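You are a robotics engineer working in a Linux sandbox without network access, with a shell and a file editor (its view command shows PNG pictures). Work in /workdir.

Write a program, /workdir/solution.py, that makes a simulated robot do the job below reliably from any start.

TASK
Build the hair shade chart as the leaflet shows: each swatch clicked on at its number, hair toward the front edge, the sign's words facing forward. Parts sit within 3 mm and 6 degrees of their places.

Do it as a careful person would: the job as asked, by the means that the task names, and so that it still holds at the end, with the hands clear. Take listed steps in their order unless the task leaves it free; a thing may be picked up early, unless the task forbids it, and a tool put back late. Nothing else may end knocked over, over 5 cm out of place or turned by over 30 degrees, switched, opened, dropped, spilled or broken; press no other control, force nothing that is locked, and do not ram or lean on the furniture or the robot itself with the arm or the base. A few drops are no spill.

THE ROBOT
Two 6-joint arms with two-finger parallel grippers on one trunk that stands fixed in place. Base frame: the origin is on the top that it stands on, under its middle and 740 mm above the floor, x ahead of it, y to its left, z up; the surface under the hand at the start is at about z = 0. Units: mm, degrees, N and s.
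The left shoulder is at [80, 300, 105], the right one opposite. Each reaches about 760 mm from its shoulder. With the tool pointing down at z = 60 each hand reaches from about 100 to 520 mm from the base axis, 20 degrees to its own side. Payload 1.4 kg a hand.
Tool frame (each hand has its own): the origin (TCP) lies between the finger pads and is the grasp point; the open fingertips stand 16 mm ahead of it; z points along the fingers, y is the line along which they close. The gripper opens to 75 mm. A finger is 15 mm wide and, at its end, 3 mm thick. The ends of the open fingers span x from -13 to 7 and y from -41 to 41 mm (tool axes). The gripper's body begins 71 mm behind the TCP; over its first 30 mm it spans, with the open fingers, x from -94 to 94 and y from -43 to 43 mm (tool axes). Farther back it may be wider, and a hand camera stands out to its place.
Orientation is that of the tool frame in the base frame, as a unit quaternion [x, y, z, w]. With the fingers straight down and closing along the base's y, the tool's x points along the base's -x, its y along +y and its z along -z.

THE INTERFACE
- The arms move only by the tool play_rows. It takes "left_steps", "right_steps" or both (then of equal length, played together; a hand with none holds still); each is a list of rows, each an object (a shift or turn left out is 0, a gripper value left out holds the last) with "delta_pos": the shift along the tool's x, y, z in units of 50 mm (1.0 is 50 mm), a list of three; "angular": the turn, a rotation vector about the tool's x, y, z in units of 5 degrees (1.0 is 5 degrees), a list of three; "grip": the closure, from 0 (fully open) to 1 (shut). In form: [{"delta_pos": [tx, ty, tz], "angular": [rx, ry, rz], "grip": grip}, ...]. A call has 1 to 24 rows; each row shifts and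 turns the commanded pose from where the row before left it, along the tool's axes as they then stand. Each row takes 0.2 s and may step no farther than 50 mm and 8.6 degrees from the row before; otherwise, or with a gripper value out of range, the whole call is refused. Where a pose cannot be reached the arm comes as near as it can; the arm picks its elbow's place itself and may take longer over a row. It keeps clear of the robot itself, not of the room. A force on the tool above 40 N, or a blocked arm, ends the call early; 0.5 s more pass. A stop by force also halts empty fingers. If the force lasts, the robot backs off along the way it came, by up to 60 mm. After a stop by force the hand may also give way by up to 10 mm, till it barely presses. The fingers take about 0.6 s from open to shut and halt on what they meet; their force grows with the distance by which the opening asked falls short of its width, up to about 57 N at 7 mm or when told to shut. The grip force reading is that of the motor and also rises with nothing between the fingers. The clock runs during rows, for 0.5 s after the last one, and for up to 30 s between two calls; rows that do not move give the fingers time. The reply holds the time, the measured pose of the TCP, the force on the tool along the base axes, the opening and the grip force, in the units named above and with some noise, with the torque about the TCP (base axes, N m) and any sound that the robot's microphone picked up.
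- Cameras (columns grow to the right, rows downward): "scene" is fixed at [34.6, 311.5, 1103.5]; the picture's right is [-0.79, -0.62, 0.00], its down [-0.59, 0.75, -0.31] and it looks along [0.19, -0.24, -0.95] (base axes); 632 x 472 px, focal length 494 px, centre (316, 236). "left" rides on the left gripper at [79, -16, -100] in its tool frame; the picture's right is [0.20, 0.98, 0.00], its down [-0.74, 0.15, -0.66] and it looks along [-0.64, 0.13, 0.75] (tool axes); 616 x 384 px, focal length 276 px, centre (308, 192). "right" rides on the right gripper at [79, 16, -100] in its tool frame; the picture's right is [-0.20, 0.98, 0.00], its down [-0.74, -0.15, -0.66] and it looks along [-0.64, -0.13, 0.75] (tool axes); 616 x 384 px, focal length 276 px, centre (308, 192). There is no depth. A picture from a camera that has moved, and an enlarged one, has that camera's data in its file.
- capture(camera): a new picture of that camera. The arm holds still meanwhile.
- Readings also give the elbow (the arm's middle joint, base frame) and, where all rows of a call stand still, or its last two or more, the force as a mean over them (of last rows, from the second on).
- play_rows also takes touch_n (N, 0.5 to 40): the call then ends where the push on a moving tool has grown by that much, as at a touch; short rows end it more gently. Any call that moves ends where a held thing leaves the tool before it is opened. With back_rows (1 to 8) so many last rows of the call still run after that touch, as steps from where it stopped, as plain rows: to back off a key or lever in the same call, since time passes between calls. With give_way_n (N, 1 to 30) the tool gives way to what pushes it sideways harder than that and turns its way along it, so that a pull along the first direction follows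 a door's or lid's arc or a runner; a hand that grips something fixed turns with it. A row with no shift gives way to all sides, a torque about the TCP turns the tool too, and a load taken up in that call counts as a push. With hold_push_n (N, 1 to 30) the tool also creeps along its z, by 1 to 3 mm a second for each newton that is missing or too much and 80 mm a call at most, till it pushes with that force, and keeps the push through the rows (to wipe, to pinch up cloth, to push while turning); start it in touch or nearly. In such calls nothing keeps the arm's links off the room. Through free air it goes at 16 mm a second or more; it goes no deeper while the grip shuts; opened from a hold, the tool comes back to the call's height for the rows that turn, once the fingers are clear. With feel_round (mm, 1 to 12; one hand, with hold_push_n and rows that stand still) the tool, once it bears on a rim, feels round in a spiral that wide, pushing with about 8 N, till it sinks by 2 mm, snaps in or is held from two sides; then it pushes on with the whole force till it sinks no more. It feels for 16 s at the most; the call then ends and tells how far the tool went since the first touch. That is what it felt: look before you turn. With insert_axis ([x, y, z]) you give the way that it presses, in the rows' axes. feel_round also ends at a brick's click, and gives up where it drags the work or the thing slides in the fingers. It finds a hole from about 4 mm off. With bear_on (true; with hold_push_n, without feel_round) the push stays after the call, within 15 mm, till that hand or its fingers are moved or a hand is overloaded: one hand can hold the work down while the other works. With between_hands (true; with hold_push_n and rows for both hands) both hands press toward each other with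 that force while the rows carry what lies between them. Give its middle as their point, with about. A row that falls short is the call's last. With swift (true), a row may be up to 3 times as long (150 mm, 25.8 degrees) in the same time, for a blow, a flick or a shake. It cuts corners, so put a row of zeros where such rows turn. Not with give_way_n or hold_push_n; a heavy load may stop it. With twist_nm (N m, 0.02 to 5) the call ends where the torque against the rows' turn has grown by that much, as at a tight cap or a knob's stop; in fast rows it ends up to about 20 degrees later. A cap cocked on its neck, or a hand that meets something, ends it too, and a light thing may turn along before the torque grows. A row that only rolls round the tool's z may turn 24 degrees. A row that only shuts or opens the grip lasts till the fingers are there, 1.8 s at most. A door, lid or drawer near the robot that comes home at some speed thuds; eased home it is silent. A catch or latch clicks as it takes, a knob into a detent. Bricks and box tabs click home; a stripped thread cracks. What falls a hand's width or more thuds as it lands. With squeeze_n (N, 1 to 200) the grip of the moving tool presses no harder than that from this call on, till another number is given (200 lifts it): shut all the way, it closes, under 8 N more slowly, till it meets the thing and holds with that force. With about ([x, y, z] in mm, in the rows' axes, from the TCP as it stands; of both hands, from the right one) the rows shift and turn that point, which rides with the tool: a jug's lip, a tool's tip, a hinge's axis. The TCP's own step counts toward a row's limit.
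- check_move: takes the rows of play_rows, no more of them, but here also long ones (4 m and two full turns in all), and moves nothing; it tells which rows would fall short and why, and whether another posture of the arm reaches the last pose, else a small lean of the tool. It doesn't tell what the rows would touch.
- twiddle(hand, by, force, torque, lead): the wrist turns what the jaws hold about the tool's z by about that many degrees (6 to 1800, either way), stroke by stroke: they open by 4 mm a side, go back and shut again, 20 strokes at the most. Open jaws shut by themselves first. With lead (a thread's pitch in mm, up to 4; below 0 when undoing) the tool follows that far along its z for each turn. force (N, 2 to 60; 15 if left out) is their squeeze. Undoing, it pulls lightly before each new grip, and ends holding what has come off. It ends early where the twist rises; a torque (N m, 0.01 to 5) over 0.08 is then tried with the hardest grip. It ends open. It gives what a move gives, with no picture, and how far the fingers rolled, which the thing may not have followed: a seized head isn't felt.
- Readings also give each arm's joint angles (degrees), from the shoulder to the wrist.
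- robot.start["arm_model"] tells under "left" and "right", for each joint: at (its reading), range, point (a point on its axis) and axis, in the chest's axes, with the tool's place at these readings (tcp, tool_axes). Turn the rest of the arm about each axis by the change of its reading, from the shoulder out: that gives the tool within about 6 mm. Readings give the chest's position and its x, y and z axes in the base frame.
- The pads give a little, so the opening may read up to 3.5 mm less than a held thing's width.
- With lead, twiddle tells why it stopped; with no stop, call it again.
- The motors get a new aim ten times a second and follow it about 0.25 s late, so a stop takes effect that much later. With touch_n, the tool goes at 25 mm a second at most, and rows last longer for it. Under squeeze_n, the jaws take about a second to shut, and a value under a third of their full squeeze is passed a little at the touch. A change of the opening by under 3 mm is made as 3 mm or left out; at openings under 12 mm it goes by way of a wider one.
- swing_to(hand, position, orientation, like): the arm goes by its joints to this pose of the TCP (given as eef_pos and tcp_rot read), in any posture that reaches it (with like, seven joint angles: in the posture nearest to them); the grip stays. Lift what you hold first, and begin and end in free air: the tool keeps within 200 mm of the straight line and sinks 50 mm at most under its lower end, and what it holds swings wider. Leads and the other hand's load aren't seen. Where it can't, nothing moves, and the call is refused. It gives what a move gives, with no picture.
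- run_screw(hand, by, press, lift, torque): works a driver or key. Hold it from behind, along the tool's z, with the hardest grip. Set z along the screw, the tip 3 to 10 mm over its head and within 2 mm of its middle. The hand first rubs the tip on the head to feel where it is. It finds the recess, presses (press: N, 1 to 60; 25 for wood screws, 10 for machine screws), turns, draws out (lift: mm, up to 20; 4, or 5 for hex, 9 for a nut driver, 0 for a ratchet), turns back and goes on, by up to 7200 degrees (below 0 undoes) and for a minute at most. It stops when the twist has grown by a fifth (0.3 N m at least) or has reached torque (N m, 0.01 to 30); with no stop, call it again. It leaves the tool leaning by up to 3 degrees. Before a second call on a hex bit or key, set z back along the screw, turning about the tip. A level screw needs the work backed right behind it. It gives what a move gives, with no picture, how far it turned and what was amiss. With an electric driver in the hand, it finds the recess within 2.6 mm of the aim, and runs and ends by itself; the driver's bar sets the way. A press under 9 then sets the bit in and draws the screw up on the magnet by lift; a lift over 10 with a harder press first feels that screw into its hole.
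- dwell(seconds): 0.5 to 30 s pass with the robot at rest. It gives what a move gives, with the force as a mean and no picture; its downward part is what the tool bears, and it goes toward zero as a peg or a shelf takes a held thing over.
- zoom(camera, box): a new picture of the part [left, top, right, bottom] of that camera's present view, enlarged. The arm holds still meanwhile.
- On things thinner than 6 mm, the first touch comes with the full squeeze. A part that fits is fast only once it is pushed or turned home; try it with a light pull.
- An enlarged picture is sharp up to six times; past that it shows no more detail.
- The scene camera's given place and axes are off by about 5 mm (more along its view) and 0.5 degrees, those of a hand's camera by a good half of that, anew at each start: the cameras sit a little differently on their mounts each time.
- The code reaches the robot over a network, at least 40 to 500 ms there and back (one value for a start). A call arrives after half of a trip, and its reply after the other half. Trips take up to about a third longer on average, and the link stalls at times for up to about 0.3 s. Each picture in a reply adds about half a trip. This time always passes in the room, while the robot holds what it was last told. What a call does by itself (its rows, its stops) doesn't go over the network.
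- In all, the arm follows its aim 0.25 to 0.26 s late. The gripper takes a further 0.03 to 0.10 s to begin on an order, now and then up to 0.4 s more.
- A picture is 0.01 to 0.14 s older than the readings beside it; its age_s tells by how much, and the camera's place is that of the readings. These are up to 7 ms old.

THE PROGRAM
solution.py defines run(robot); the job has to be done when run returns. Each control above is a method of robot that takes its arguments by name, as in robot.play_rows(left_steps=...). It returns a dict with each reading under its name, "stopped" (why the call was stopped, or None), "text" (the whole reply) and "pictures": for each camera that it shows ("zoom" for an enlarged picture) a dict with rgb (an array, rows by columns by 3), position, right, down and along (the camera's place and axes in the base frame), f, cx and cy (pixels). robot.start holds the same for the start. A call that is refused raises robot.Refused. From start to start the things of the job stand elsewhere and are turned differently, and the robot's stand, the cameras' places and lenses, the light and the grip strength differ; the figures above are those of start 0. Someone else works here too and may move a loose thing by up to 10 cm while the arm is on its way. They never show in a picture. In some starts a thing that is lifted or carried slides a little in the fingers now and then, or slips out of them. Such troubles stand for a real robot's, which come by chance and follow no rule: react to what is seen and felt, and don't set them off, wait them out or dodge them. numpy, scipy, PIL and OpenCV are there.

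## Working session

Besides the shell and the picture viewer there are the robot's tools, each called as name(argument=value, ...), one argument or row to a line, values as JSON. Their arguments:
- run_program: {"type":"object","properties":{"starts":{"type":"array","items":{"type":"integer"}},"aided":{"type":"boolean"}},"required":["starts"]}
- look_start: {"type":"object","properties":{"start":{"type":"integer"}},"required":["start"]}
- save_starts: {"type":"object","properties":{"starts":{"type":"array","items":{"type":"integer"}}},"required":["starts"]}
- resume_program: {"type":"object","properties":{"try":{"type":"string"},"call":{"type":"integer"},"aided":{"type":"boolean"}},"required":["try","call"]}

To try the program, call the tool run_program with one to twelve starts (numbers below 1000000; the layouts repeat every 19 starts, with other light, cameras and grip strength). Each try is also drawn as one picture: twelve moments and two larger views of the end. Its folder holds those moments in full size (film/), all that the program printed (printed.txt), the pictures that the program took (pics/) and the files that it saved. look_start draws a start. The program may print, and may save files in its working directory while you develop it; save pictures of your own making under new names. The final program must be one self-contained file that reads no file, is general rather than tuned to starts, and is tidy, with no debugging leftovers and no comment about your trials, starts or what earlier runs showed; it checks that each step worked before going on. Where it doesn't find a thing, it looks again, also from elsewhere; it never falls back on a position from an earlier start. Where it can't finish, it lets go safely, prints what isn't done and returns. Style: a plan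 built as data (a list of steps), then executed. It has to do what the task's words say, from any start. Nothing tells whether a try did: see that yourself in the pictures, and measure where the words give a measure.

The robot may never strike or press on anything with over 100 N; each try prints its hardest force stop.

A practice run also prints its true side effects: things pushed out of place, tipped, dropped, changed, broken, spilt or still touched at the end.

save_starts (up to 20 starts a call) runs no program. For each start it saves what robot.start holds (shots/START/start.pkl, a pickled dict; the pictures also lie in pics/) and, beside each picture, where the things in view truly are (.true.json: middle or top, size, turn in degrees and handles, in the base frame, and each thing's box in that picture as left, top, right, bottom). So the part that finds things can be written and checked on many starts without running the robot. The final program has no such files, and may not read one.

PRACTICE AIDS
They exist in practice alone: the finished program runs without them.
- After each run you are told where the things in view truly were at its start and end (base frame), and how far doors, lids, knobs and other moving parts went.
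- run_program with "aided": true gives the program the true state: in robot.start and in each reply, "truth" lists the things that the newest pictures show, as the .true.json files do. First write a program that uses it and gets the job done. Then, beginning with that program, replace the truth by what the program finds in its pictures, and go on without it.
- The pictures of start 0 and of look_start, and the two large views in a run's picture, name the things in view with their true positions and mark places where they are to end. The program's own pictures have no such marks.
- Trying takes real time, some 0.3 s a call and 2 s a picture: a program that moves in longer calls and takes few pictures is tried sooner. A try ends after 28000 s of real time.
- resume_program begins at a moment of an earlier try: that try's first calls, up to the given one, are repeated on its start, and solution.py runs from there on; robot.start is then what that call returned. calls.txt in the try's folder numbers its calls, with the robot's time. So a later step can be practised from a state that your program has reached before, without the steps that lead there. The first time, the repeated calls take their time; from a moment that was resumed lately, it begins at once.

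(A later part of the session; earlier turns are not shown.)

View /workdir/v/a.jpg

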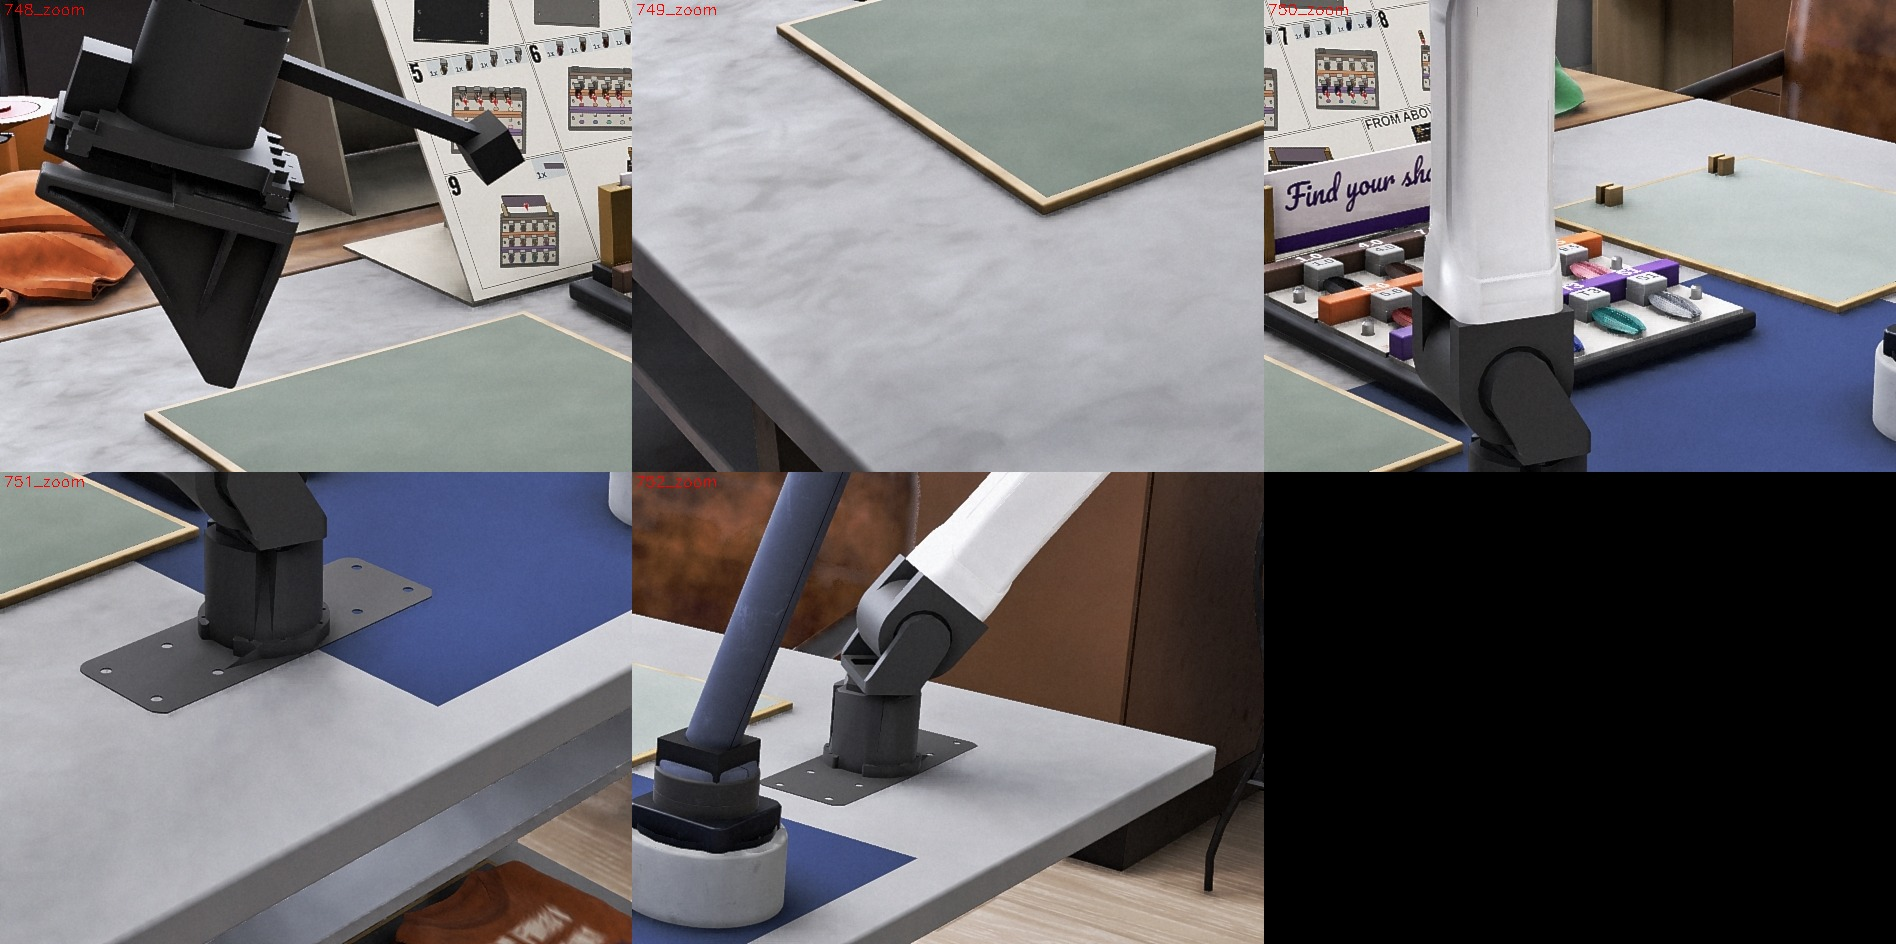

